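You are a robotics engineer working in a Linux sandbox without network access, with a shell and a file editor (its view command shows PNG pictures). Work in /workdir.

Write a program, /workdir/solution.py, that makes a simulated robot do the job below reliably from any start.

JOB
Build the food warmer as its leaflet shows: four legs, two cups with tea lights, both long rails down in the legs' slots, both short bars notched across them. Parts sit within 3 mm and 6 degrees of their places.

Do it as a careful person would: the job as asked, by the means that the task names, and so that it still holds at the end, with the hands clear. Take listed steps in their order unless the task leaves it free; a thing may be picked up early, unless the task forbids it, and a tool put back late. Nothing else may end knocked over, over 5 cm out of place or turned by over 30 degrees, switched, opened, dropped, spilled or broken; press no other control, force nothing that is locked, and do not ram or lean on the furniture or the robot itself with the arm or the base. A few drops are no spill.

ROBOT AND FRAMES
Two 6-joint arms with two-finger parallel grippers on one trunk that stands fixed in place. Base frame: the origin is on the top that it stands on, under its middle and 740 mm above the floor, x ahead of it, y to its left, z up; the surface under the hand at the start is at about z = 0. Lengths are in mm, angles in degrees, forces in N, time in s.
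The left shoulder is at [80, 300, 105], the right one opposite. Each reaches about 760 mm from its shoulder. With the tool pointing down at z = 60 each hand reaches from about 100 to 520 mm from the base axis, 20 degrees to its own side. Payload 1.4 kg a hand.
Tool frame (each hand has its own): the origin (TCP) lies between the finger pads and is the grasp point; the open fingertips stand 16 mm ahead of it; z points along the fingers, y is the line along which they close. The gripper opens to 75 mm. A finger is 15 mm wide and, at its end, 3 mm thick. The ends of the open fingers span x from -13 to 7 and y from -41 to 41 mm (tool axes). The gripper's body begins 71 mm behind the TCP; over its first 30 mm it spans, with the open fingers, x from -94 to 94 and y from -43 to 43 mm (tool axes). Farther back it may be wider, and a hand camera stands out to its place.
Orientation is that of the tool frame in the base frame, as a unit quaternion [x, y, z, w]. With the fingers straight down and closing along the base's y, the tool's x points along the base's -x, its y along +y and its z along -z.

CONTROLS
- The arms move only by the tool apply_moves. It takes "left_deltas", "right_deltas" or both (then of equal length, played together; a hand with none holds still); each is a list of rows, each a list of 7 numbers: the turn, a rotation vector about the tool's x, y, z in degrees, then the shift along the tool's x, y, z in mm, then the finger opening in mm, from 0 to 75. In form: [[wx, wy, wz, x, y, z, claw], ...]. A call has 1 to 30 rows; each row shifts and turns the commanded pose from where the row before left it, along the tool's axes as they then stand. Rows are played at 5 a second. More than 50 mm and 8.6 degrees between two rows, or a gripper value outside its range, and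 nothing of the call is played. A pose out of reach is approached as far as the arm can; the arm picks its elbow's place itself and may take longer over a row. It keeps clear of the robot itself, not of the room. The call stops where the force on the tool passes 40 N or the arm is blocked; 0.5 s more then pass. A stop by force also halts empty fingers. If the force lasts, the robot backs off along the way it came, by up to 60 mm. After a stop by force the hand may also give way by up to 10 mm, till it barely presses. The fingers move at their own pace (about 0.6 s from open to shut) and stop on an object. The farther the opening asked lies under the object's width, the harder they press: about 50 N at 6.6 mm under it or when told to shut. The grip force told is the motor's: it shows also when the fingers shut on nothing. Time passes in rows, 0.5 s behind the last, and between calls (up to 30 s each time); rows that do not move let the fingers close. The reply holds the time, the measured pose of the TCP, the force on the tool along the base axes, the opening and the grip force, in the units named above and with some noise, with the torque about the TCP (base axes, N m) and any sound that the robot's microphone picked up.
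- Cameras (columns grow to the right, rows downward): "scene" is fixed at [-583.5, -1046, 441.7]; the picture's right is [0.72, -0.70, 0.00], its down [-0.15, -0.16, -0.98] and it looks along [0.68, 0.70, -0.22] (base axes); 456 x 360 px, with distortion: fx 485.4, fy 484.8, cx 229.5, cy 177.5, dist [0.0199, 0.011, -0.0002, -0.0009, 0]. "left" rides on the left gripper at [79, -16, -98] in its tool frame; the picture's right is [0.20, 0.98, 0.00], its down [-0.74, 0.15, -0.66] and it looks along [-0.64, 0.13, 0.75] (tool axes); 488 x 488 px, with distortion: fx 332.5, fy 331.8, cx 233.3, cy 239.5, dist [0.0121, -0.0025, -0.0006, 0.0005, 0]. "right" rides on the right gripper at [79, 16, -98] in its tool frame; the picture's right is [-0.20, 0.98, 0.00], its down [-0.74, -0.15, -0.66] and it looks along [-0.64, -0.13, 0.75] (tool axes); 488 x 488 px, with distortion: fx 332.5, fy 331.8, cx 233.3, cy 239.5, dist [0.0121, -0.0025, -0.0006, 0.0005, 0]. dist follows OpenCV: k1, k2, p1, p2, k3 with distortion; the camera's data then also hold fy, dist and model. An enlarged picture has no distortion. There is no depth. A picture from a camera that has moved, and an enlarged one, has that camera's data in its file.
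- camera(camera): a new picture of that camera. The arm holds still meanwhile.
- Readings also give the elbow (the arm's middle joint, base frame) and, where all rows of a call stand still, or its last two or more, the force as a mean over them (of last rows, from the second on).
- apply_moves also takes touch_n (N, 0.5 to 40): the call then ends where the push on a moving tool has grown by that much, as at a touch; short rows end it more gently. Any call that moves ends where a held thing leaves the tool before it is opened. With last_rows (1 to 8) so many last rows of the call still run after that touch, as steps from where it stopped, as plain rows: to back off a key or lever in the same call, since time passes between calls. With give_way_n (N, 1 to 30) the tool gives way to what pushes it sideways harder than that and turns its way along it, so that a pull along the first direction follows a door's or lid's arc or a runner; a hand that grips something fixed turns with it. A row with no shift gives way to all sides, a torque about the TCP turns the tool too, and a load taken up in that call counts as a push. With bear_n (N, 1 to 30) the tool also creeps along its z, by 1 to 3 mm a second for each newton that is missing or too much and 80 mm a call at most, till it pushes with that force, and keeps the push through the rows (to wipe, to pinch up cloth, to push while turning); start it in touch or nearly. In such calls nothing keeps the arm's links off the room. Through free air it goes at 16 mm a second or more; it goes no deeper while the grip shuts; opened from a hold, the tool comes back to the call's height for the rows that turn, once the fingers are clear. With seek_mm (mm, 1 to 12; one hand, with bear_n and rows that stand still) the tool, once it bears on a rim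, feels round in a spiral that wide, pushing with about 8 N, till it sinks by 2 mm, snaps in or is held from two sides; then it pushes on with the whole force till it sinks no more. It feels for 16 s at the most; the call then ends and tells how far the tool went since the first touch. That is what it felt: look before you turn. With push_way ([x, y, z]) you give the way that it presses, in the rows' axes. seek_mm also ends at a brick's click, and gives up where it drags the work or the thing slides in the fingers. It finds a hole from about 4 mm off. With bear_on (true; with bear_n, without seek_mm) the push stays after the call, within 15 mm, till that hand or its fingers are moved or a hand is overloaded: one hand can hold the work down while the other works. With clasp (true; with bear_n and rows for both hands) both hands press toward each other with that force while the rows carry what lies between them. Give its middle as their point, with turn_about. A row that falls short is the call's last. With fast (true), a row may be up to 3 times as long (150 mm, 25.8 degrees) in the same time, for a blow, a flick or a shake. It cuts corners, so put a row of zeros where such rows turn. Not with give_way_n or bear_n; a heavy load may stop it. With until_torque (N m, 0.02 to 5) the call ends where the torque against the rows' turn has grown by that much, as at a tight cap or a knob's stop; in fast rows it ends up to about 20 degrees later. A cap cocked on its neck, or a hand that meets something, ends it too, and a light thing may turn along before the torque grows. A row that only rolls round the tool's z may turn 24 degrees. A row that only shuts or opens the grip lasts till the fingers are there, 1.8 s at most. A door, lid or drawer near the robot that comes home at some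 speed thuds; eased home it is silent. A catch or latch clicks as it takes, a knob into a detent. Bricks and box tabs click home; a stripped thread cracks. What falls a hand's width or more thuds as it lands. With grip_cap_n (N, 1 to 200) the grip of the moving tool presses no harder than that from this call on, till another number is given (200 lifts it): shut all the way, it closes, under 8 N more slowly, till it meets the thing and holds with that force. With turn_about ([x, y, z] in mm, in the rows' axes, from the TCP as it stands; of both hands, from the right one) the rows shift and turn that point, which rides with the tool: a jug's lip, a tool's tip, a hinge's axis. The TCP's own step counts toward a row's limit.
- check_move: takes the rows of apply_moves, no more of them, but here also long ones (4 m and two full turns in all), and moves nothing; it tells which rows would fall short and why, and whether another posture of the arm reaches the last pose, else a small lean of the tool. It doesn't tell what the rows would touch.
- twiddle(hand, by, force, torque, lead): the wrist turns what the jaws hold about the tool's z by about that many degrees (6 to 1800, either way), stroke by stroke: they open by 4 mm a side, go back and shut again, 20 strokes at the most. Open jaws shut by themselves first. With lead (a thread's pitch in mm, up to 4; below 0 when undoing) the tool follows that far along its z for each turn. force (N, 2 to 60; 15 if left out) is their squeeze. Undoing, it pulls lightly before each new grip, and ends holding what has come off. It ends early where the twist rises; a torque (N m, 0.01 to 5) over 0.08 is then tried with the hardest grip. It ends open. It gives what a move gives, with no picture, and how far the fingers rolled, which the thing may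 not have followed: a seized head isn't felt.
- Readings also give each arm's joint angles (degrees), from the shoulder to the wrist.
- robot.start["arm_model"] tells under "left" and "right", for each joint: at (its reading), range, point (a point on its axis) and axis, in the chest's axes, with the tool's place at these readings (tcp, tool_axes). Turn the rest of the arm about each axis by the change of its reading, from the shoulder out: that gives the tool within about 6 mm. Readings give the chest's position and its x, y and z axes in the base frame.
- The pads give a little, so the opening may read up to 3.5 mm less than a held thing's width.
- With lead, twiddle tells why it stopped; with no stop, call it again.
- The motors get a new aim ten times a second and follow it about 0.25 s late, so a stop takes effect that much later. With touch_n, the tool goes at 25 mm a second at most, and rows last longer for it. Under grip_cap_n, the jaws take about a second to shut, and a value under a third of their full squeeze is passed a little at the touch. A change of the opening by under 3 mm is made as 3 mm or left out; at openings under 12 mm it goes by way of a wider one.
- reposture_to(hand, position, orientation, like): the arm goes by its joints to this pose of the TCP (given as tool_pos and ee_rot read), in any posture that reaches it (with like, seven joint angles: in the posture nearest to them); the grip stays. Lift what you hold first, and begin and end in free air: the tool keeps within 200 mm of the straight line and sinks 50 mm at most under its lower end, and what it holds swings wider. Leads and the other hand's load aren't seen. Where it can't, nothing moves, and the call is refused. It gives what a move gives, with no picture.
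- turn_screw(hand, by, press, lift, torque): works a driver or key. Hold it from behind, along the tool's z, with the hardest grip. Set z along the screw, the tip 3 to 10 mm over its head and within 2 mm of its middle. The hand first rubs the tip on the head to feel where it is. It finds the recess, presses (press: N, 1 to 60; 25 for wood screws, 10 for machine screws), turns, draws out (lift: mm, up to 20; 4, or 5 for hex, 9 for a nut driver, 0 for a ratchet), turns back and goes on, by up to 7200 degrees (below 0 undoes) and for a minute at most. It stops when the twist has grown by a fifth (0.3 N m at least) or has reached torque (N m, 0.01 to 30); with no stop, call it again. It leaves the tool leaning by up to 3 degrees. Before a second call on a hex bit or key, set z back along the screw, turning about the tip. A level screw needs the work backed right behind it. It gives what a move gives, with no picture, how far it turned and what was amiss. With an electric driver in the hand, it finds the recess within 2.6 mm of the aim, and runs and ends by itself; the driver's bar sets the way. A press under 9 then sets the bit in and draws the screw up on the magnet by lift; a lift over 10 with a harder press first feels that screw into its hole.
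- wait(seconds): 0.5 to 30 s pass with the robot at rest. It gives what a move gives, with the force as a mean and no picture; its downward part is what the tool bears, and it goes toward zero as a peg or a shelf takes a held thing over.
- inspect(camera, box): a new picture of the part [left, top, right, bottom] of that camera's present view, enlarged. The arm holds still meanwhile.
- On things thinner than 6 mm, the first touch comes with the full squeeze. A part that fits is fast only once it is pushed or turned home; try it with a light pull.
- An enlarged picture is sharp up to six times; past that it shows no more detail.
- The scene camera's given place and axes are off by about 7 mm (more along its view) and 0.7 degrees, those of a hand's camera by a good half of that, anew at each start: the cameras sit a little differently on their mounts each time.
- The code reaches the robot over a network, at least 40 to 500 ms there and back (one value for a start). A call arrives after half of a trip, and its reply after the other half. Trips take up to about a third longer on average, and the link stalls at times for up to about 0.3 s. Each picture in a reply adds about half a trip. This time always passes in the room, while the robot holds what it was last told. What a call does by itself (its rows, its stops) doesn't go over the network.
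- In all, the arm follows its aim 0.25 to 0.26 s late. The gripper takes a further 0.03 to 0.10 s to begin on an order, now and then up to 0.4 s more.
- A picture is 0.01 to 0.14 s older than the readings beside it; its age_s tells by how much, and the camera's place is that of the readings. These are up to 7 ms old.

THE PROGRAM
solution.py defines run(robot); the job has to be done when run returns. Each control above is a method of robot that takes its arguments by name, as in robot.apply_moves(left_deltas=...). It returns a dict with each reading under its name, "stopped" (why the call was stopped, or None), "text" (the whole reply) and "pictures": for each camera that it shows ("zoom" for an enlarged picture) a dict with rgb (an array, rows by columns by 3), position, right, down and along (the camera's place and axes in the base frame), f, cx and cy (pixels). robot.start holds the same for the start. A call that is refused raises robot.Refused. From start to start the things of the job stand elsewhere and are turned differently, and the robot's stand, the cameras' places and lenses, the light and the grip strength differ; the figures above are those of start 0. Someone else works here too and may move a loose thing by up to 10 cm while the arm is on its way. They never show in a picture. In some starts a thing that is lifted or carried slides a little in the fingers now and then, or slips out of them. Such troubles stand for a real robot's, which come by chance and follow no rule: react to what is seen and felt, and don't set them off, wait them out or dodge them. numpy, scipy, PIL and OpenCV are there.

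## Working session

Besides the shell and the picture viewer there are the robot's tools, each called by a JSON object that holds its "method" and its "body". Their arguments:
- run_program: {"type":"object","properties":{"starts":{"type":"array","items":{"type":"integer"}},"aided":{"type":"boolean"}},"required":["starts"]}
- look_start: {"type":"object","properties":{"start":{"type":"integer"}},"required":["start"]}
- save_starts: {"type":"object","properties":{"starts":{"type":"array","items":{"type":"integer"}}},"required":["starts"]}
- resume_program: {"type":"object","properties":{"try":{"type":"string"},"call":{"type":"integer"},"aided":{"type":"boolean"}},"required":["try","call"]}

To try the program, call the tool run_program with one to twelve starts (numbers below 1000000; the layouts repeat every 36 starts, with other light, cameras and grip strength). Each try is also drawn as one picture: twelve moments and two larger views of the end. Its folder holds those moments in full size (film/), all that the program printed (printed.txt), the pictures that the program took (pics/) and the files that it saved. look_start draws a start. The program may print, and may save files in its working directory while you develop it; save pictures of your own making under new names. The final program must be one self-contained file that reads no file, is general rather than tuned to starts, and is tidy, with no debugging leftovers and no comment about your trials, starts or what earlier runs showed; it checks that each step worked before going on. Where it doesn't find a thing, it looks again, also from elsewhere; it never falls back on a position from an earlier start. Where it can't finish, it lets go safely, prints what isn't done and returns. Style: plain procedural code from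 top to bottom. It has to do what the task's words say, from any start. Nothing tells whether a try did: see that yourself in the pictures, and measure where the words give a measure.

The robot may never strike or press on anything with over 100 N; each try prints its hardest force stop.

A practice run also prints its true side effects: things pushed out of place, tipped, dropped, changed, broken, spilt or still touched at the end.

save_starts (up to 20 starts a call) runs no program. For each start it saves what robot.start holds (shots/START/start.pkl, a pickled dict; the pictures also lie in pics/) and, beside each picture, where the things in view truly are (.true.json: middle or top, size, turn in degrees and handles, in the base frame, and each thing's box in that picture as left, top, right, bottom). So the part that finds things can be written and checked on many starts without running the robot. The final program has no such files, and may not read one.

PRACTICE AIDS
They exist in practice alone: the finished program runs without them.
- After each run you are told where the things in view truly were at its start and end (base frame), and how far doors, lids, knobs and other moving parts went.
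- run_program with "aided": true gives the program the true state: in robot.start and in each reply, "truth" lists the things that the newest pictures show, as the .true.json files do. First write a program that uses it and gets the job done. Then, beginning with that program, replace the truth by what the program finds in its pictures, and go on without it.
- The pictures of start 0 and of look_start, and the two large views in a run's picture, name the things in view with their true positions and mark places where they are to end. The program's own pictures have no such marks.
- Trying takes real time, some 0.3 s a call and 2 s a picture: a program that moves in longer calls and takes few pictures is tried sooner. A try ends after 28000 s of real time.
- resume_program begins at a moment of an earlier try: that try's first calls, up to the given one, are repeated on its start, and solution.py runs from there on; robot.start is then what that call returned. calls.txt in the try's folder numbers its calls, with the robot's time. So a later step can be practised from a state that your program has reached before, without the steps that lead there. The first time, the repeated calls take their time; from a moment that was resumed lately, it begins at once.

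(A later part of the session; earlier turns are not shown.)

```bash
cd /workdir; cat src/a_geometry.py src/b_models.py src/d_arm.py
```

```text
"""Builds the food warmer: cups, tea lights, legs, rails and bars, in the order of its leaflet.

Poses are 4 x 4 matrices in the base frame, in mm and degrees. Parts are found by their colour and
measured by fitting their edges to the hand cameras' pictures. A part's frame lies in the middle of its
underside, with x along its length or its slot.
"""
import itertools

import cv2
import numpy as np
from numpy.linalg import inv, norm
from scipy.spatial import ConvexHull
from scipy.spatial.transform import Rotation

SIDE = {"left": 1, "right": -1}
OTHER = {"left": "right", "right": "left"}
CORNERS = ((1, 1), (-1, 1), (-1, -1), (1, -1))
state = {}


# ---------------------------------------------------------------- poses and solids

def turn(axis, degrees):
    """A turn about axis 0, 1 or 2. Like shift, it also takes arrays."""
    angle = np.radians(degrees)
    i, j = (axis + 1) % 3, (axis + 2) % 3
    pose = np.tile(np.eye(4), np.shape(angle) + (1, 1))
    pose[..., i, i] = pose[..., j, j] = np.cos(angle)
    pose[..., j, i] = np.sin(angle)
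    pose[..., i, j] = -np.sin(angle)
    return pose


def shift(x, y, z):
    pose = np.tile(np.eye(4), np.broadcast(x, y, z).shape + (1, 1))
    pose[..., 0, 3], pose[..., 1, 3], pose[..., 2, 3] = x, y, z
    return pose


def twist(step):
    """The pose for a shift and a rotation vector, six numbers in all."""
    step = np.asarray(step, float)
    pose = shift(step[..., 0], step[..., 1], step[..., 2])
    pose[..., :3, :3] = Rotation.from_rotvec(np.radians(step[..., 3:])).as_matrix()
    return pose


def untwist(pose):
    return np.concatenate([pose[..., :3, 3], np.degrees(Rotation.from_matrix(pose[..., :3, :3]).as_rotvec())], -1)


def at(pose, points):
    """Points given in the frame of a pose (or of each of many), seen from outside."""
    points = np.asarray(points, float)
    if pose.ndim == 2:
        return points @ pose[:3, :3].T + pose[:3, 3]
    return points @ pose[..., :3, :3].swapaxes(-1, -2) + pose[..., None, :3, 3]


def unit(vectors):
    return vectors / np.maximum(norm(vectors, axis=-1, keepdims=True), 1e-9)


def yaw_of(pose):
    return np.degrees(np.arctan2(pose[1, 0], pose[0, 0]))


def tilt_of(pose):
    return np.degrees(np.arccos(np.clip(pose[2, 2], -1, 1)))


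def carry_over(pose):
    """Takes a small twist from the frame of the pose into the outer frame."""
    axes = pose[:3, :3]
    return np.block([[axes, np.radians(np.cross(pose[:3, 3], axes.T).T)], [np.zeros((3, 3)), axes]])


def doubt(deviations, frame=np.eye(4)):
    """The covariance of a twist that has these deviations in the given frame."""
    carry = carry_over(frame)
    return carry @ np.diag(np.square(deviations)) @ carry.T


def narrower(first, second):
    """What is left of two independent doubts."""
    return inv(inv(first + 1e-6 * np.eye(6)) + inv(second + 1e-6 * np.eye(6)))


def box(low, high):
    """A solid is convex and is kept as its corners and its planes (normal, distance)."""
    low, high = np.minimum(low, high), np.maximum(low, high)
    corners = np.array(list(itertools.product(*zip(low, high))), float)
    return corners, np.c_[np.r_[np.eye(3), -np.eye(3)], np.r_[high, -low]]


def hull(corners):
    planes = np.unique(ConvexHull(corners).equations.round(4), axis=0)
    return np.array(corners, float), planes * [1, 1, 1, -1]


def rim(radius, z, count, centre=(0, 0)):
    angle = np.arange(count) * 2 * np.pi / count
    return np.c_[centre[0] + radius * np.cos(angle), centre[1] + radius * np.sin(angle), np.full(count, z)]


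def drum(radius, low, high, centre=(0, 0), count=16):
    return hull(np.r_[rim(radius, low, count, centre), rim(radius, high, count, centre)])


def placed(solids, pose):
    moved = []
    for corners, planes in solids:
        normals = planes[:, :3] @ pose[:3, :3].T
        moved.append((at(pose, corners), np.c_[normals, planes[:, 3] + normals @ pose[:3, 3]]))
    return moved


def hidden(points, eye, solids, grow):
    """Which of the points lie behind a solid as seen from the eye."""
    result = np.zeros(len(points), bool)
    for _, planes in solids:
        rate = (points - eye) @ planes[:, :3].T
        rate[np.abs(rate) < 1e-9] = 1e-9
        cut = (planes[:, 3] + grow - planes[:, :3] @ eye) / rate
        result |= np.where(rate < 0, cut, 0).max(1) < np.where(rate > 0, cut, 1).min(1).clip(max=1)
    return result


# ---------------------------------------------------------------- the arms

UPPER_ARM, FOREARM, FOREARM_ANGLE = 264, np.hypot(245, 60), np.arctan2(60, 245)
FLANGE_TO_TOOL = turn(1, 90) @ shift(44, 0, 166.3)
LOWEST, HIGHEST = np.array([-140, -87, -65, -87.5, -87.5, -117.5]), np.array([140, 117, 84, 87.5, 87.5, 117.5])
TOOL_DOWN = turn(1, 180)


def links(hand, joints):
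    """The frames of elbow, wrist, hand root and tool at these joint angles."""
    q = np.moveaxis(joints, -1, 0)
    elbow = shift(60, 300 * SIDE[hand], 105) @ turn(2, q[0]) @ shift(20, 0, 0) @ turn(1, q[1]) @ shift(0, 0, UPPER_ARM)
    wrist = elbow @ turn(1, q[2]) @ shift(245, 0, 60)
    root = wrist @ turn(1, q[3]) @ shift(74, 0, 0)
    return elbow, wrist, root, root @ turn(2, q[4]) @ turn(0, q[5]) @ FLANGE_TO_TOOL


def forward(hand, joints):
    return links(hand, joints)[3]


def inverse(hand, pose):
    """The joint angles for a pose of the tool, or for each of many. A stretched elbow is past its limit."""
    flange = shift(-60, -300 * SIDE[hand], -105) @ pose @ inv(FLANGE_TO_TOOL)
    swing = np.arctan2(flange[..., 1, 3], flange[..., 0, 3])
    flange = turn(2, -np.degrees(swing)) @ flange
    side = np.arcsin(np.clip(flange[..., 1, 0], -1, 1))
    pitch = np.arctan2(-flange[..., 2, 0], flange[..., 0, 0])
    roll = np.arctan2(-flange[..., 1, 2], flange[..., 1, 1])
    out, up = flange[..., 0, 3] - 20 - 74 * np.cos(pitch), flange[..., 2, 3] + 74 * np.sin(pitch)
    bend = np.arccos(np.clip((out ** 2 + up ** 2 - UPPER_ARM ** 2 - FOREARM ** 2) / (2 * UPPER_ARM * FOREARM), -1, 1))
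    shoulder = np.arctan2(out, up) - np.arctan2(FOREARM * np.sin(bend), UPPER_ARM + FOREARM * np.cos(bend))
    elbow = bend + FOREARM_ANGLE - np.pi / 2
    return np.degrees(np.stack([swing, shoulder, elbow, pitch - shoulder - elbow, side, roll], -1))


def joint_room(joints):
    """How many degrees the nearest joint limit is away. The elbow's limit lies short of the stretch."""
    return np.minimum(joints - LOWEST, HIGHEST - joints).min(-1)


# ---------------------------------------------------------------- the shapes of parts and fingers

def edge(start, end, radius=0, outward=(0, 0, 0)):
    """With a radius it is the outline of a rounded edge, which shows only toward the outward side."""
    return [np.r_[start, end, radius, outward]]


def loop(points):
    return [e for a, b in zip(points, np.roll(points, -1, 0)) for e in edge(a, b)]


def circle(radius, z, centre=(0, 0)):
    return loop(rim(radius * 1.001, z, 48, centre))


def square(half, z, centre=(0, 0)):
    return loop([(centre[0] + a * half, centre[1] + b * half, z) for a, b in CORNERS])


def base_shape():
    edges, solids = [], [box((-111, -79, 1), (111, 79, 12)), box((-109, -77, 0), (109, 77, 13))]
    for s in (1, -1):
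        edges += edge((-109, s * 77, 10), (109, s * 77, 10), 3, (0, s * 0.7, 0.7))
        edges += edge((s * 109, -77, 10), (s * 109, 77, 10), 3, (s * 0.7, 0, 0.7))
        edges += circle(27.1, 19.1, (s * 40, 0)) + circle(24.3, 19.1, (s * 40, 0))
    for x, y in np.multiply(CORNERS, (90, 56)):
        edges += square(13.73, 35, (x, y)) + square(9.55, 35, (x, y))
        for a, b in np.multiply(CORNERS, 13.73):
            edges += edge((x + a, y + b, 16), (x + a, y + b, 35))
        solids.append(box((x - 13.73, y - 13.73, 13), (x + 13.73, y + 13.73, 35)))
    return edges, solids


def cup_shape():
    return circle(23.5, 20) + circle(20.77, 20) + circle(23.5, 1.3), [drum(23.4, 1.3, 19.9, count=32)]


def light_shape():
    """The wick counts several times over, since it alone tells which way up the light is."""
    wick = edge((0, 0, 25), (0, 0, 30), 0.72) + edge((0, 0, 30), (0, 0, 25), 0.72)
    return circle(19, 23.7) + circle(18.3, 24) + circle(19, 0.65) + 4 * wick, [drum(18.95, 0.65, 23.6, count=32)]


def leg_shape():
    edges, solids = square(8.85, 2) + square(8.85, 73.9), [box((-8.85, -8.85, 2), (8.85, 8.85, 73.9))]
    for a, b in np.multiply(CORNERS, 8.85):
        edges += edge((a, b, 2), (a, b, 86.5)) + edge((a, 0.407 * b, 73.9), (a, 0.407 * b, 86.5))
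    for side in (6.23, -6.23):
        foot, neck, top = ([(a * x, side + b * y, z) for a, b in CORNERS] for x, y, z in
                           ((8.85, 2.62, 73.9), (8.85, 2.62, 86.5), (7.5, 1.27, 88)))
        edges += loop(neck) + loop(top)
        solids.append(hull(foot + neck + top))
    return edges, solids


def strip_shape(half_outline, blocks):
    """A flat part 6 mm thick, from half of its outline and the blocks (x0, x1, z0, z1) that fill that half."""
    outline = half_outline + [(-x, z) for x, z in half_outline[::-1]]
    edges = [e for y in (3, -3) for e in loop([(x, y, z) for x, z in outline])]
    edges += [e for x, z in outline for e in edge((x, -3, z), (x, 3, z))]
    return edges, [box((s * x0, -3, z0), (s * x1, 3, z1)) for x0, x1, z0, z1 in blocks for s in (1, -1)]


def rail_shape():
    outline = [(78.4, 0), (80, 1.6), (80, 4), (100, 4), (100, 1.6), (101.6, 0), (112, 0), (112, 20.2), (108.2, 24),
               (46.7, 24), (45.7, 23), (45.7, 11.6), (38.3, 11.6), (38.3, 23), (37.3, 24)]
    return strip_shape(outline, [(0, 37.3, 0, 24), (0, 78.4, 0, 11.6), (46.7, 108.2, 4, 24), (101.6, 112, 0, 20.2)])


def bar_shape():
    outline = [(51.1, 0), (52.3, 1.2), (52.3, 12.4), (59.7, 12.4), (59.7, 1.2), (60.9, 0), (80, 0), (80, 20.2), (76.2, 24)]
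    return strip_shape(outline, [(0, 51.1, 0, 24), (0, 76.2, 12.4, 24), (60.9, 80, 0, 20.2)])


def finger_shape(opening):
    """The edges of both fingers, and the solids of the gripper that its camera sees, in the tool frame."""
    lines = [((8.4, -0.93, 13), (8.76, 2.63, -48)), ((7.32, 3.33, 12), (7.41, 6.61, -7)),
             ((7.64, 7.55, -13), (7.9, 21.01, -46)), ((-6.69, -0.33, 12), (-39.12, 1.4, -24))]
    lines += [((6.25, 0.6, 16), (6.25, 1.9, 16))] * 3
    edges, solids = [], [box((-94, -44, -85), (6, 44, -63))]
    for s in (1, -1):
        for line in lines:
            edges += edge(*(np.add(line, (0, opening / 2, 0)) * (1, s, 1)))
        solids += placed(FINGER[s], shift(0, s * opening / 2, 0))
    return np.array(edges), solids


def finger_solids(s):
    levels = [(15, -4, 0, 2.5), (-10, -25, 0.8, 6.5), (-46, -58, 2.7, 20), (-62, -94, 3.5, 22)]
    rings = [[(x, s * y, z) for x in (back, 7) for y in (inner, outer)] for z, back, inner, outer in levels]
    return [hull(a + b) for a, b in zip(rings, rings[1:])]


FINGER = {s: finger_solids(s) for s in (1, -1)}
SHAPES = {kind: (np.array(edges), solids) for kind, (edges, solids) in
          dict(base=base_shape(), cup=cup_shape(), light=light_shape(), leg=leg_shape(), rail=rail_shape(),
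               bar=bar_shape()).items()}


# ---------------------------------------------------------------- readings and calibration

BACKLASH = np.array([0.16, 0.03, 0.03, 0.07, 0.1, 0.1])
DRAG, SAG = np.array([0.5, 1.4, 1.1, 1.2, 1.05, 0.75]), np.array([0, -0.3, -0.25, 0, 0, 0])
LOAD_SAG = {kind: np.array([0, -1, -1, -1, 0, 0]) * sag for kind, sag in dict(cup=0, light=0, leg=0.45, rail=0.65, bar=0.45).items()}
ARM_DOUBT = [4, 4, 2, 0.6, 0.6, 0.01] + [1.5] * 6 + [0.7] * 3 + [0.2] * 3


def track(hand, pose):
    """Keeps the joint angles for a reading of the tool's pose, and the play that their change has taken up."""
    joints = inverse(hand, pose)
    play_left = state["play"][hand] - joints + state["joints"].get(hand, joints)
    state["joints"][hand], state["play"][hand] = joints, play_left.clip(-BACKLASH, BACKLASH)


def angles(hand):
    """The joint readings, corrected for the play that has been taken up."""
    return state["joints"][hand] + state["play"][hand]


def note(reply):
    """Keeps the readings of a reply."""
    for hand in SIDE:
        pose = shift(*reply[hand + "_tool_pos"])
        pose[:3, :3] = Rotation.from_quat(reply[hand + "_ee_rot"]).as_matrix()
        track(hand, pose)
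        state["opening"][hand] = reply[hand + "_opening"]
    dbg.noted(reply)  #DBG
    return reply


def camera_pose(picture):
    pose = shift(*picture["position"])
    pose[:3, :3] = Rotation.from_matrix(np.c_[picture["right"], picture["down"], picture["along"]]).as_matrix()
    return pose


def arm_errors(hand, errors=None):
    """How an arm's foot, joints and tool lie off their readings, out of the vector of all that is calibrated."""
    errors = state["errors"] if errors is None else errors
    foot, offsets, tool = np.split(errors[:18] if hand == "left" else errors[18:36], 3)
    origin = shift(60, 300 * SIDE[hand], 0)
    return origin @ twist(foot) @ inv(origin), offsets, twist(tool)


def true_pose(hand, joints=None, errors=None):
    """Where the tool truly is at these readings, or now."""
    foot, offsets, tool = arm_errors(hand, errors)
    return foot @ forward(hand, (angles(hand) if joints is None else joints) + offsets) @ tool


def readings_for(hand, pose):
    """What the joints read when the tool truly is at this pose."""
    foot, offsets, tool = arm_errors(hand)
    return inverse(hand, inv(foot) @ pose @ inv(tool)) - offsets


def base_pose(errors=None):
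    x, y, yaw = (state["errors"] if errors is None else errors)[36:]
    return shift(x, y, 0) @ turn(2, yaw)


def begin(robot):
    state.clear()
    state.update(robot=robot, random=np.random.default_rng(0), parts=[], fixtures=[], racks=[], held={}, last_seen={},
                 given_up=[], adrift=set(), joints={}, opening={}, errors=np.zeros(39), doubts=np.diag(np.square(ARM_DOUBT * 2 + [0] * 3)))
    for name, value in dict(play=np.zeros(6), sag=SAG, drag=DRAG, claw=75.0).items():
        state[name] = dict.fromkeys(SIDE, value)
    note(robot.start)
    mounts = {hand: inv(true_pose(hand)) @ camera_pose(robot.start["pictures"][hand]) for hand in SIDE}
    state.update(aim=dict(state["joints"]), mount=dict(mounts), given_mount=mounts)


def photo(hand):
    return make_view(state["robot"].camera(camera=hand)["pictures"][hand], hand)


def close_up(view, points, margin=12):
    """An enlarged picture of the part of a view that holds these points."""
    size = view["rgb"].shape[0]
    uv = pixels(view, np.asarray(points, float)).clip(0, size)
    half = np.clip(np.ptp(uv, axis=0).max() / 2 + margin, size / 10, size / 2 - 1)
    middle = ((uv.min(0) + uv.max(0)) / 2).clip(half + 0.5, size - half - 0.5)
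    reply = state["robot"].inspect(camera=view["hand"], box=np.r_[middle - half, middle + half].round(1).tolist())
    return make_view(reply["pictures"]["zoom"], view["hand"])


def calibrate_mount(hand, views):
    """Finds where a hand's camera sits from how it sees the fingers against the brightest backgrounds."""
    views = sorted(views, key=lambda view: -np.percentile(view["rgb"][150:300], 35))[:5]
    tool, mount = views[0]["tool"], state["mount"][hand]
    views = [dict(view, pose=tool @ mount, gripper=[]) for view in views]
    seen, _, share = fit(views, finger_shape(views[0]["opening"]), [tool], doubt((3, 3, 5, 0.3, 0.4, 0.3), mount))
    if share > 0.4:
        state["mount"][hand] = inv(seen) @ tool @ mount


def base_sighting(view, errors):
    return inv(true_pose(view["hand"], view["joints"], errors) @ state["mount"][view["hand"]]) @ base_pose(errors)


def sighting_model(view, errors):
    """Where the base should be in the camera's frame, and how that changes with each calibrated number."""
    expected = base_sighting(view, errors)
    changed = np.array([base_sighting(view, errors + 0.01 * row) for row in np.eye(39)])
    return expected, untwist(inv(expected) @ changed).T / 0.01


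def play_doubt(view, pose):
    """What the play in the joints leaves open about a thing at this pose."""
    return doubt((0.6, 0.6, 0.6, 0.2, 0.2, 0.2), inv(pose) @ view["tool"])


def base_doubt(view):
    slopes = sighting_model(view, state["errors"])[1]
    return slopes @ state["doubts"] @ slopes.T + play_doubt(view, base_pose())


def learn_from_base(view, seen, covariance):
    """One step of an iterated Kalman filter for the arm's errors and the base's place."""
    measured, noise = inv(view["pose"]) @ seen, 4 * covariance + play_doubt(view, seen)
    before = errors = state["errors"]
    for _ in range(3):
        expected, slopes = sighting_model(view, errors)
        gain = state["doubts"] @ slopes.T @ inv(slopes @ state["doubts"] @ slopes.T + noise)
        errors = before + gain @ (untwist(inv(expected) @ measured) + slopes @ (errors - before))
    state.update(errors=errors, doubts=state["doubts"] - gain @ slopes @ state["doubts"])
```

```bash
cd /workdir; cat src/c_fit.py src/e_room.py
```

```text
# ---------------------------------------------------------------- fitting a shape to pictures

def make_view(picture, hand):
    """A picture without distortion, with the gripper that hides part of it."""
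    rgb, focal, centre = picture["rgb"], picture["f"], np.array([picture["cx"], picture["cy"]])
    if "dist" in picture:
        lens = np.array([[focal, 0, centre[0]], [0, picture["fy"], centre[1]], [0, 0, 1]])
        ideal = np.array([[focal, 0, centre[0]], [0, focal, centre[1]], [0, 0, 1]])
        maps = cv2.initUndistortRectifyMap(lens, np.array(picture["dist"]), None, ideal, rgb.shape[1::-1], cv2.CV_32FC1)
        rgb = cv2.remap(rgb, *maps, cv2.INTER_CUBIC, borderMode=cv2.BORDER_REPLICATE)
    track(hand, camera_pose(picture) @ inv(state["given_mount"][hand]))
    return locate_view(dict(rgb=rgb, focal=focal, centre=centre, hand=hand, joints=angles(hand), opening=state["opening"][hand]))


def smooth(view):
    return cv2.GaussianBlur(view["rgb"].astype(np.float32) + 12, (0, 0), 0.7)


def locate_view(view):
    """Gives a view its place by the arm's latest calibration."""
    tool = true_pose(view["hand"], view["joints"])
    view.update(tool=tool, pose=tool @ state["mount"][view["hand"]], gripper=placed(finger_shape(view["opening"])[1], tool))
    return view


def pixels(view, points):
    local = (points - view["pose"][:3, 3]) @ view["pose"][:3, :3]
    return local[..., :2] / np.maximum(local[..., 2:], 1) * view["focal"] + view["centre"]


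def in_sight(view, points, blockers, border=4):
    """Which points lie in the picture with no blocker in front of them."""
    uv, eye = pixels(view, points), view["pose"][:3, 3]
    free = ((points - eye) @ view["pose"][:3, 2] > 20) & (uv > border).all(1)
    free &= (uv < np.array(view["rgb"].shape[1::-1]) - 1 - border).all(1)
    free[free] = ~hidden(points[free], eye, blockers, 0.8)
    return free


def edge_points(view, shape, pose, blockers, spacing, border=4):
    """Points on the visible edges of a shape, in its own frame, and the edges' directions there."""
    edges, solids = shape
    eye = at(inv(pose), view["pose"][:3, 3])
    length = norm(pixels(view, at(pose, edges[:, :3])) - pixels(view, at(pose, edges[:, 3:6])), axis=1)
    count = np.clip(length / spacing + np.arange(len(edges)) * 0.618 % 1, 0, 150).astype(int)
    rows = np.repeat(edges, count, 0)
    share = (np.arange(len(rows)) - np.repeat(np.cumsum(count) - count, count) + 0.5) / np.repeat(count, count)
    along = rows[:, 3:6] - rows[:, :3]
    points = rows[:, :3] + along * share[:, None]
    across = unit(np.cross(along, points - eye))
    facing = (across * rows[:, 7:]).sum(1)
    points += across * np.where(facing < 0, -rows[:, 6], rows[:, 6])[:, None]
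    keep = in_sight(view, at(pose, points), blockers, border) & ((np.abs(facing) > 0.7) | ~rows[:, 7:].any(1))
    keep[keep] = ~hidden(points[keep], eye, solids, -0.15)
    return points[keep], unit(along[keep])


def edge_geometry(view, points, along, pose):
    """Where edge points lie in the picture, their normals there, and how far a twist moves them that way."""
    uv = pixels(view, at(pose, points))
    normals = unit(pixels(view, at(pose, points + 0.1 * along)) - uv)[:, ::-1] * (-1, 1)
    in_camera = inv(view["pose"]) @ pose
    local = at(in_camera, points)
    slope = np.c_[normals, -(normals * local[:, :2]).sum(1) / local[:, 2]] * view["focal"] / local[:, 2:]
    slope = slope @ in_camera[:3, :3]
    return uv, normals, np.c_[slope, np.radians(np.cross(points, slope))]


def edges_across(view, uv, normals, reach):
    """The offsets and strengths of the picture's edges along each normal."""
    steps = np.arange(-reach - 1, reach + 1.01, 0.5)
    colours = 0
    for aside in (-1.5, 0, 1.5):
        spots = (uv + aside * normals[:, ::-1] * (1, -1))[:, None] + steps[:, None] * normals[:, None]
        colours += cv2.remap(view["image"], spots.astype(np.float32), None, cv2.INTER_CUBIC,
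                             borderMode=cv2.BORDER_REPLICATE) / 3
    change = (colours[:, 2:] - colours[:, :-2]) / colours[:, 1:-1]
    contrast = np.sqrt(change.mean(2) ** 2 + 9 * change.var(2))
    linear = contrast * colours.mean(2)[:, 1:-1] ** 2
    before, here, after = linear[:, :-2], linear[:, 1:-1], linear[:, 2:]
    peak, contrast = (here > before) & (here >= after), contrast[:, 1:-1]
    offsets = steps[2:-2] + 0.25 * (before - after) / np.minimum(before - 2 * here + after, -1e-9) * peak
    return offsets, peak * contrast ** 2 / (contrast ** 2 + 0.03 ** 2) * np.minimum(contrast / 0.15 + 0.4, 1)


def edge_maps(view, spread):
    """For each of twelve directions, how much of an edge there is within so many pixels."""
    maps = view["maps"]
    if not maps:
        logs = np.log(view["image"])
        logs = logs + 2 * (logs - logs.mean(2, keepdims=True))
        dx, dy = cv2.Sobel(logs, cv2.CV_32F, 1, 0) / 8, cv2.Sobel(logs, cv2.CV_32F, 0, 1) / 8
        cos, sin = (cv2.GaussianBlur(m.mean(2), (0, 0), 1) for m in (dx * dx - dy * dy, 2 * dx * dy))
        size = np.hypot(cos, sin) + 1e-9
        strength = size / (size + 0.025 ** 2) * np.minimum(1.3 * size / cv2.dilate(size, np.ones((5, 5))), 1)
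        match = (np.maximum(cos * np.cos(a) + sin * np.sin(a), 0) / size for a in np.arange(12) * np.pi / 6)
        maps[0] = [(255 * strength * np.square(m * m)).astype(np.uint8) for m in match]
    if spread not in maps:
        disc = cv2.getStructuringElement(cv2.MORPH_ELLIPSE, (2 * spread + 1,) * 2)
        wide = [cv2.GaussianBlur(cv2.dilate(m, disc), (0, 0), 0.5 + spread / 2) for m in maps[0]]
        maps[spread] = np.pad(wide, ((0, 0), (1, 1), (1, 1)), constant_values=38)
    return maps[spread]


def search(view, shape, guess, covariance, blockers, keep):
    """The few poses within the given doubt at which the shape's edges best meet the picture's."""
    random = np.random.default_rng(0)
    points, along = edge_points(view, shape, guess, blockers, 5, -10)
    if len(points) < 8:
        return [guess]
    chosen = random.permutation(len(points))[:160]
    points = points[chosen]
    uv, normals, _ = edge_geometry(view, points, along[chosen], guess)
    direction = np.round(np.arctan2(normals[:, 1], normals[:, 0]) * 12 / np.pi).astype(int) % 12
    variances, axes = np.linalg.eigh(covariance)
    scale = (axes * np.sqrt(variances.clip(0))).T

    def project(trials):
        return pixels(view, at(guess @ twist(trials @ scale), points))

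    def score(trials, spread):
        maps = edge_maps(view, spread)
        spots = np.rint(project(trials) + 1).astype(int).clip(0, np.array(maps.shape[:0:-1]) - 1)
        return maps[direction, spots[..., 1], spots[..., 0]].mean(1) / 255 - 0.004 * (trials ** 2).sum(1)

    motion = (project(0.01 * np.eye(6)) - uv).reshape(6, -1) / 0.01
    metric = motion @ motion.T / len(points)
    trials = random.normal(size=(2500, 6)) * np.linspace(0, 2, 2500)[:, None] ** 0.4
    for spread in [s for s in (12, 6, 3, 1) if s < max(0.6 * np.sqrt(np.trace(metric)), 2)]:
        stride = np.linalg.cholesky(inv(metric / (0.6 * spread) ** 2 + 4 * np.eye(6))).T
        trials = trials[np.argsort(-score(trials, spread))[:30]]
        for size in (1, 1, 1, 0.5, 0.5):
            near = trials[:, None] + size * random.normal(size=(30, 24, 6)) @ stride
            near[:, 0] = trials
            scores = score(near.reshape(-1, 6), spread).reshape(30, -1)
            trials = near[np.arange(30), scores.argmax(1)]
    best = []
    for trial in trials[np.argsort(-scores.max(1))]:
        if all((trial - other) @ metric @ (trial - other) > 4 for other in best):
            best.append(trial)
    return [guess @ twist(trial @ scale) for trial in best[:keep]]


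def refine(views, shape, pose, guess, covariance, blockers, widths=(4, 2.5, 1.5, 1, 0.7)):
    """Draws a pose onto the pictures' edges. Gives it with its covariance, and how well each edge point was found."""
    prior = inv(covariance + 1e-6 * np.eye(6))
    for width in widths:
        found = []
        for view, solids in zip(views, blockers):
            points, along = edge_points(view, shape, pose, solids, 4)
            if len(points) > 2:
                uv, normals, slopes = edge_geometry(view, points, along, pose)
                found.append((slopes, *edges_across(view, uv, normals, int(3 * width + 1))))
        if not found:
            return guess, covariance, np.zeros(100)
        slopes, offsets, strengths = (np.concatenate(column) for column in zip(*found))
        step, off_guess = np.zeros(6), untwist(inv(guess) @ pose)
        for _ in range(6):
            votes = strengths * np.exp(-0.5 * ((offsets - (slopes @ step)[:, None]) / width) ** 2)
            weight = 1 / (votes.sum(1) + 0.25) / (2 * width) ** 2
            information = slopes.T @ (slopes * (weight * votes.sum(1))[:, None]) + prior
            step = np.linalg.solve(information, slopes.T @ (weight * (votes * offsets).sum(1)) - prior @ off_guess)
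        pose = pose @ twist(step)
    return pose, inv(information), votes.max(1)


def fit(views, shape, guesses, covariance, others=()):
    """The best pose of a shape near one of the guesses, its covariance, and the share of its edges that were found.
    The views are of one scene, the widest first, and each narrows the search for the next."""
    views = [dict(view, image=smooth(view), maps={}) for view in views]
    blockers = [view["gripper"] + list(others) for view in views]
    results = [(guess, covariance / 25, None, guess) for guess in guesses]
    for count, view in enumerate(views):
        results = [refine(views[:count + 1], shape, start, guess, covariance, blockers) + (guess,)
                   for pose, spread, _, guess in results
                   for start in search(view, shape, pose, narrower(25 * spread, 2 * covariance), blockers[count], 1 + 4 // len(results))]
        results = sorted(results, key=lambda result: -(result[2] - 0.3).sum())[:2]
    pose, spread, votes, guess = results[0]
    dbg.fitted(views, shape, (pose, spread, votes.sum() / (len(votes) + 10)), blockers, guess, covariance)  #DBG
    return pose, spread, votes.sum() / (len(votes) + 10)


# ---------------------------------------------------------------- keeping clear

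SIZE = dict(base=(112, 80, 13, 0), cup=(0, 0, 20, 23.5), light=(0, 0, 24, 19), leg=(9, 9, 88, 0),
            rail=(112, 3, 24, 0), bar=(80, 3, 24, 0))
BODY_BALLS = 37


def block(pose, half_x, half_y, height, radius=0):
    """An obstacle that stands on a pose: a box, grown sideways by a radius."""
    return inv(pose @ shift(0, 0, height / 2)), np.array([half_x, half_y, height / 2]), radius


def part_block(kind, pose):
    return block(pose, *SIZE[kind])


def distance(points, obstacle):
    frame, half, radius = obstacle
    x, y, z = np.moveaxis(np.maximum(np.abs(at(frame, points)) - half, 0), -1, 0)
    return np.hypot(np.maximum(np.hypot(x, y) - radius, 0), z)


def hand_balls(hand, opening):
    """Balls (x, y, z, radius) that fill the fingers, the gripper and its camera, in the tool frame."""
    balls = [(x, y, -71, 10) for x in np.linspace(-86, 0, 6) for y in np.linspace(-34, 34, 5)]
    balls += [(-44, 0, z, 32) for z in (-100, -130, -160)] + [(x, -8 * SIDE[hand], -118, 12) for x in (10, 30, 50)]
    balls.append((86, -16 * SIDE[hand], -112, 26))
    for z, back, radius in ((14.5, -13, 1.5), (9, -18, 2), (3, -23, 2.7), (-4, -29, 3.5), (-12, -35, 4.7), (-22, -46, 6.5),
                            (-34, -60, 9), (-50, -94, 11.5)):
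        for x in np.linspace(back + radius, 7.5 - radius, 6):
            balls += [(x, s * (opening / 2 + radius), z, radius) for s in (1, -1)]
    return np.array(balls)


def part_balls(kind, pose):
    half_x, half_y, height, radius = SIZE[kind]
    flat = rim(radius - 8, 0, 8)[:, :2] if radius else [(x, 0) for x in np.linspace(half_y - half_x, half_x - half_y, half_x // 4)]
    size = 8 if radius else half_y
    points = [(x, y, z) for x, y in flat for z in np.linspace(size, height - size, height // 10)]
    return np.c_[at(pose, points), np.full(len(points), size)]


def arm_balls(hand, joints):
    """Balls along an arm's links, from the middle of the upper arm to the wrist, for each row of joint angles."""
    elbow, wrist, root, _ = links(hand, joints)
    points = np.concatenate([at(elbow, [(0, 0, -100), (0, 0, -50), (0, 0, 0)]),
                             at(elbow, [(x, 0, 60) for x in (50, 100, 150, 200, 245)]),
                             at(root, [(-40, 0, 30), (0, 0, 0), (0, 0, 55)])], -2)
    return points, np.full(points.shape[-2], 42)


def clearance(hand, joints, balls, obstacles):
    """For each row of joint readings: how far arm and balls stay from the obstacles, and how low each ball gets."""
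    foot, offsets, _ = arm_errors(hand)
    arm, sizes = arm_balls(hand, joints + offsets)
    points = np.concatenate([at(true_pose(hand, joints), balls[:, :3]), at(foot, arm)], 1)
    sizes = np.r_[balls[:, 3], sizes]
    gaps = np.full(len(joints), 100.0)
    middle = points[:, :len(balls)].mean(1)
    reach = (norm(points[0, :len(balls)] - middle[0], axis=1) + balls[:, 3]).max()
    for obstacle in obstacles:
        gaps = np.minimum(gaps, (distance(points[:, len(balls):], obstacle) - sizes[len(balls):]).min(1))
        near = distance(middle, obstacle) < reach + 30
        gaps[near] = np.minimum(gaps[near], (distance(points[near], obstacle) - sizes).min(1))
    return gaps, (points[..., 2] - sizes)[:, :len(balls)]


def raised(hand, joints, heights):
    """The joint angles with the tool higher by each of these heights, leaning outward where the wrist needs it."""
    poses = shift(0, 0, np.asarray(heights, float)) @ forward(hand, joints)
    for _ in range(5):
        angles = inverse(hand, poses)
        lean = 0.45 * np.maximum(angles[:, 3] - max(HIGHEST[3] - 3, joints[3]), 0)
        poses[:, :3, :3] = (turn(2, angles[:, 0]) @ turn(1, -lean) @ turn(2, -angles[:, 0]) @ poses)[:, :3, :3]
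    return inverse(hand, poses).clip(LOWEST, HIGHEST)
```

```bash
cd /workdir; cat src/f_find.py
```

```text
# ---------------------------------------------------------------- finding things

UNSEEN, WOOD, SEAM, DARK, GREY, WHITE, RED, COPPER, BRASS = range(9)
GRID, GRID_SHAPE = np.array([[0, 2, -100], [2, 0, -580], [0, 0, 1.0]]), (385, 700)
HALF_TURN = turn(2, np.array([0, 180]))
FLAT = list(HALF_TURN @ shift(0, 12, 3) @ turn(0, 90))
LYING = [half @ shift(-44, 0, 9) @ turn(1, 90) @ turn(2, roll) for half in HALF_TURN for roll in (0, 90)]

# The ways a thing may rest: its colours, the heights at which they show, the half length and width of that
# patch, how far it may lean, and the poses that look alike from above.
RESTS = dict(
    base=[((DARK, GREY), (13,), 112, 80, 0.1, [np.eye(4)])],
    cup=[((RED,), (4, 16), 21, 21, 1, [np.eye(4)])],
    light=[((WHITE,), (24,), 17, 17, 1, [np.eye(4)])],
    leg=[((BRASS,), (36, 56, 76), 9, 9, 1, list(shift(0, 0, 7) @ turn(2, np.arange(0, 180, 30)))),
         ((BRASS,), (12,), 44, 9, 3, LYING)],
    rail=[((GREY, WHITE), (27,), 112, 4, 1.5, [shift(0, 0, 4)]), ((GREY, WHITE), (6,), 112, 12, 10, FLAT)],
    bar=[((COPPER,), (14, 26), 80, 4, 1.5, [shift(0, 0, 4)]), ((COPPER,), (6,), 80, 12, 10, FLAT)])
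# For a part that lies any way: its colours, its half length and width, and its turns about its middle when it lies along x.
TUMBLED = [turn(2, yaw) @ turn(0, tilt) for tilt in range(0, 181, 45) for yaw in range(0, 360 if tilt % 180 else 1, 60)]
ROLLED = list(turn(0, np.arange(0, 360, 45)))
STRAY = dict(cup=((RED,), 20, 20, TUMBLED), light=((GREY, WHITE), 16, 16, TUMBLED),
             leg=((BRASS,), 44, 10, [roll @ turn(1, end) for roll in ROLLED[:4] for end in (90, -90)]),
             rail=((GREY, WHITE), 112, 12, ROLLED), bar=((COPPER,), 80, 12, ROLLED))


def paint(labels, view, corners, label):
    """Gives one label to all pixels that a convex solid covers or nearly covers."""
    corners = corners[at(inv(view["pose"]), corners)[:, 2] > 5]
    if len(corners) > 2:
        outline = cv2.convexHull(pixels(view, corners).clip(-9000, 9000).astype(np.int32))
        cv2.fillConvexPoly(labels, outline, label)
        cv2.polylines(labels, [outline], True, label, 9)


def colour_labels(view):
    """Names the colour of each pixel, judged against the wood of the table."""
    logs = np.log(smooth(view))
    red, blue, light = logs[..., 0] - logs[..., 1], logs[..., 2] - logs[..., 1], logs.mean(2)
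    wood = (np.abs(red + blue / 2 - 0.02) < 0.1) & (np.abs(blue + 0.31) < 0.13)
    if wood.sum() < 2000:
        return np.zeros(wood.shape, np.uint8)
    blue = blue - np.median(blue[wood])
    red = red - np.median(red[wood]) + blue / 2
    share = cv2.blur(wood.astype(np.float32), (91, 91))
    light = light - (cv2.blur(light * wood, (91, 91)) + 0.02 * np.median(light[wood])) / (share + 0.02)
    rough = cv2.morphologyEx(cv2.blur(light, (3, 3)), cv2.MORPH_GRADIENT, np.ones((5, 5))) > 0.13
    labels = np.select([(red > 0.3) & (blue > -0.07), (red > 0.14) & (blue <= -0.07), blue < -0.24,
                        (blue > 0.15) & (light < -0.45), (blue > 0.15) & (light > 0.3), blue > 0.15, rough],
                       [RED, COPPER, BRASS, DARK, WHITE, GREY, SEAM], WOOD).astype(np.uint8)
    v, u = np.indices(labels.shape)
    rays = unit(np.dstack([u - view["centre"][0], v - view["centre"][1], np.full(u.shape, view["focal"])]))
    labels[rays @ view["pose"][2, :3] > -0.5] = UNSEEN
    shoulder, elbow = (60, 300 * SIDE[view["hand"]], 0), links(view["hand"], view["joints"])[0]
    arm = [rim(48, 0, 12) + shoulder, rim(55, 150, 12) + shoulder, at(elbow, rim(45, -100, 12))]
    for corners in [corners for corners, _ in view["gripper"]] + [np.r_[arm[0], arm[1]], np.r_[arm[1], arm[2]]]:
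        paint(labels, view, corners, UNSEEN)
    return labels


def from_above(views, colours, heights):
    """A map of the table: in what share of the views each spot has these colours at these heights."""
    hits, looks = np.zeros(GRID_SHAPE, np.float32), np.zeros(GRID_SHAPE, np.float32)
    for view, z in itertools.product(views, heights):
        if "labels" not in view:
            view["labels"] = colour_labels(view)
        lens = np.array([[view["focal"], 0, view["centre"][0]], [0, view["focal"], view["centre"][1]], [0, 0, 1]])
        to_picture = lens @ (inv(view["pose"]) @ shift(0, 0, z))[:3, [0, 1, 3]] @ GRID
        labels = cv2.warpPerspective(view["labels"], to_picture, GRID_SHAPE[::-1], flags=cv2.WARP_INVERSE_MAP)
        hits += np.isin(np.arange(9), colours)[labels]
        looks += labels != UNSEEN
    return hits / (looks + 0.1)


def cell(point):
    return (inv(GRID) @ (point[0], point[1], 1))[:2].astype(int)


def patches(evidence, half_length, half_width):
    """The places and turns at which a patch of this size stands out from what lies around it, with their scores."""
    reach = int(np.hypot(half_length, half_width)) // 2 + 8
    x, y = np.indices((2 * reach + 1,) * 2) * 2.0 - 2 * reach
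    best, best_yaw = np.full(GRID_SHAPE, -1, np.float32), np.zeros(GRID_SHAPE)
    for yaw in np.arange(0, 180, 360 / half_length) if half_length > half_width else [0]:
        cos, sin = np.cos(np.radians(yaw)), np.sin(np.radians(yaw))
        outside = np.maximum(np.abs(x * cos + y * sin) - half_length, np.abs(y * cos - x * sin) - half_width)
        inner, ring = outside < 0, (outside > 5) & (outside < 13)
        score = cv2.filter2D(evidence, -1, inner / inner.sum() - 1.3 * ring / ring.sum())
        best_yaw[score > best] = yaw
        best = np.maximum(best, score)
    found = []
    while best[:-15].max() > 0.2 and len(found) < 8:
        row, column = np.unravel_index(best[:-15].argmax(), GRID_SHAPE)
        pose = shift(*(GRID @ (column, row, 1))[:2], 0) @ turn(2, best_yaw[row, column])
        found.append((best[row, column], pose))
        ends = at(pose, [(half_length - half_width, 0, 0), (half_width - half_length, 0, 0)])
        cv2.line(best, cell(ends[0]), cell(ends[1]), -1, 2 * half_width + 8)
    return found


def middle(kind, pose):
    return at(pose, (0, 0, SIZE[kind][2] / 2))


def best_views(views, kind, pose):
    """The views that show a good deal of a thing, the best first."""
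    counts = [len(edge_points(view, SHAPES[kind], pose, view["gripper"], 4)[0]) for view in views]
    return [views[i] for i in np.argsort(counts)[::-1] if counts[i] > max(15, max(counts) / 4)]


def resting_guesses(kind, views):
    """For each patch of a part's colour on the table: its score, the poses that would explain it, and their doubt."""
    found = []
    for colours, heights, half_length, half_width, lean, poses in RESTS[kind]:
        yaw = 2.5 if half_length > half_width else 12 if kind == "leg" else 0.1
        covariance = doubt((5, 4, 4, lean, min(lean, 2), yaw), inv(poses[0]))
        found += [(score - (norm(patch[:2, 3] - base_pose()[:2, 3]) / 900) ** 2, patch @ np.array(poses), covariance)
                  for score, patch in patches(from_above(views, colours, heights), half_length, half_width)]
    return sorted(found, key=lambda guess: -guess[0])


def stray_guesses(kind, views):
    """The same for a part that may lean or lie on something: lines in space on which the views agree that its colour shows."""
    random, (colours, half_length, half_width, turns) = state["random"], STRAY[kind]
    views = [dict(view, labels=colour_labels(view)) for view in views]
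    for view, part in itertools.product(views, of_kind(kind)):
        for corners, _ in placed(SHAPES[kind][1], pose_of(part)):
            paint(view["labels"], view, corners, WOOD)
    evidence = np.array([cv2.blur(from_above(views, colours, (z,)), (3, 3)) for z in range(0, 120, 4)])
    inner = [(x, 0, 0) for x in np.linspace(4 - half_length, half_length - 4, 9)]
    outer = [(x, s * (half_width + 10), 0) for x, _, _ in inner[::2] for s in (1, -1)] + [(s * (half_length + 10), 0, 0) for s in (1, -1)]
    level, row, column = random.choice(np.argwhere(evidence >= min(0.55, evidence.max())), 80000).T
    lines = shift(GRID[0, 2] + 2 * row, GRID[1, 2] + 2 * column, 4 * level) @ turn(2, random.uniform(0, 180, len(row)))
    lines = lines @ turn(1, random.normal(0, 20, len(row)))
    for size in (6, 4, 3, 2, 1, 0):
        x, y, z = np.moveaxis(at(lines, inner + outer), -1, 0)
        spots = np.rint([z / 4, (x - GRID[0, 2]) / 2, (y - GRID[1, 2]) / 2]).astype(int)
        values = evidence.flat[np.ravel_multi_index(spots, evidence.shape, mode="clip")] * (z > -4)
        scores = values[:, :9].mean(1) - values[:, 9:].mean(1) - z.mean(1) / 600
        order = np.argsort(-scores)
        order = order[np.sort(np.unique(lines[order, :2, 3] // 8, axis=0, return_index=True)[1])[:300]]
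        lines, scores = lines[order], scores[order]
        if size:
            steps = random.normal(size=(40, len(lines), 6)) * (1, 1, 1, 0, 60 / half_length, 60 / half_length) * size
            lines = np.r_[lines, (lines @ twist(steps.reshape(-1, 6)).reshape(40, -1, 4, 4)).reshape(-1, 4, 4)]
    found, to_foot = [], shift(0, 0, -SIZE[kind][2] / 2)
    deviations = (5, 5, 5, 18, 18, 0.1) if SIZE[kind][3] else (5, 5, 6, 7, 7, 15) if kind == "leg" else (6, 5, 5, 15, 3, 3)
    for score, line in zip(scores, lines):
        if score > 0.2 and all(norm(line[:2, 3] - middle(kind, guesses[0])[:2]) > 30 for _, guesses, _ in found):
            line = shift(*line[:3, 3]) if SIZE[kind][3] else line
            found.append((score, line @ np.array(turns) @ to_foot, doubt(deviations, inv(to_foot))))
    return found


def agreed_pose(kind, views, guesses, covariance):
    """The pose near one of the guesses on which the best views agree, and the share of its edges that they show."""
    views, others = best_views(views, kind, guesses[0])[:3], solids_near(middle(kind, guesses[0]))
    results = [(guesses[0], 0)]
    for view in views:
        pose, _, share = fit([view], SHAPES[kind], guesses, covariance, others)
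        if share > max(results[-1][1] - 0.1, ENOUGH[kind]):
            alike = doubt((6, 6, 3, 1.5, 1.5, 1.5), inv(pose) @ shift(*middle(kind, pose)))
            shares = [fit([other], SHAPES[kind], [pose], alike, others)[2] for other in views if other is not view]
            results = sorted(results + [(pose, np.mean([share, *shares, max(shares, default=share)]))], key=lambda result: result[1])
    return results[-1]


def find(kind, views, strays):
    """Adds to the list of parts the missing ones of a kind that these views show."""
    candidates, fitted = resting_guesses(kind, views)[:len(PLACES_OF[kind]) + 4], []
    for score, guesses, covariance in candidates + (stray_guesses(kind, views)[:4] if strays else []):
        if is_new(kind, guesses[0]):
            pose, share = agreed_pose(kind, views, guesses, covariance)
            share -= 0.06 * sum(other == kind and norm(spot - middle(kind, pose)) < 30 for other, spot in state["given_up"])
            dbg.say("candidate", kind, len(guesses), score, middle(kind, guesses[0]), share, dbg.off(kind, pose))  #DBG
            on_base = distance(middle(kind, pose), block(base_pose(), 112, 80, 150)) < 30
            if share > ENOUGH[kind] and -15 < lowest(kind, pose) < (115 if on_base else 35):
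                fitted.append((score + 4 * share, pose))
    for _, pose in sorted(fitted, key=lambda result: -result[0]):
        if missing(kind) and is_new(kind, pose):
            state["parts"].append(dict(kind=kind, pose=pose))


def is_new(kind, pose):
    """Whether a part at this pose would be another thing than those that are known."""
    known = [part_block(kind, pose_of(part)) for part in of_kind(kind)] + state["fixtures"]
    return all(distance(middle(kind, pose), other) > 8 for other in known)


def lowest(kind, pose):
    return min(corners[:, 2].min() for corners, _ in placed(SHAPES[kind][1], pose))


def of_kind(kind):
    return [part for part in state["parts"] if part["kind"] == kind]


def missing(kind):
    return len(PLACES_OF[kind]) - len(of_kind(kind))


def leaflet_blocks(views):
    """Leaflets as obstacles. Each leans back from a long front edge, where the wood ends."""
    paper = [np.roll(from_above(views, (DARK, GREY, WHITE), (z,)), -round(z * 0.35), 0) for z in (0, 60)]
    wood = cv2.dilate(np.roll(from_above(views, (WOOD, SEAM), (0,)), 6, 0), np.ones((13, 1)))
    band = paper[0] * paper[1] * wood
    band[:cell((400, 0))[1]] = 0
    edges = []
    for score, edge_pose in patches(band, 210, 12):
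        if score > 0.4 and all(norm(edge_pose[:2, 3] - other[:2, 3]) > 380 for other in edges):
            edges.append(edge_pose @ turn(2, -90))
    return [leaflet_block(edge_pose @ shift(-12, 0, 0)) for edge_pose in edges]


def leaflet_block(edge_pose):
    return block(edge_pose @ turn(1, 35) @ shift(10, 0, 0), 10, 215, 330)
```

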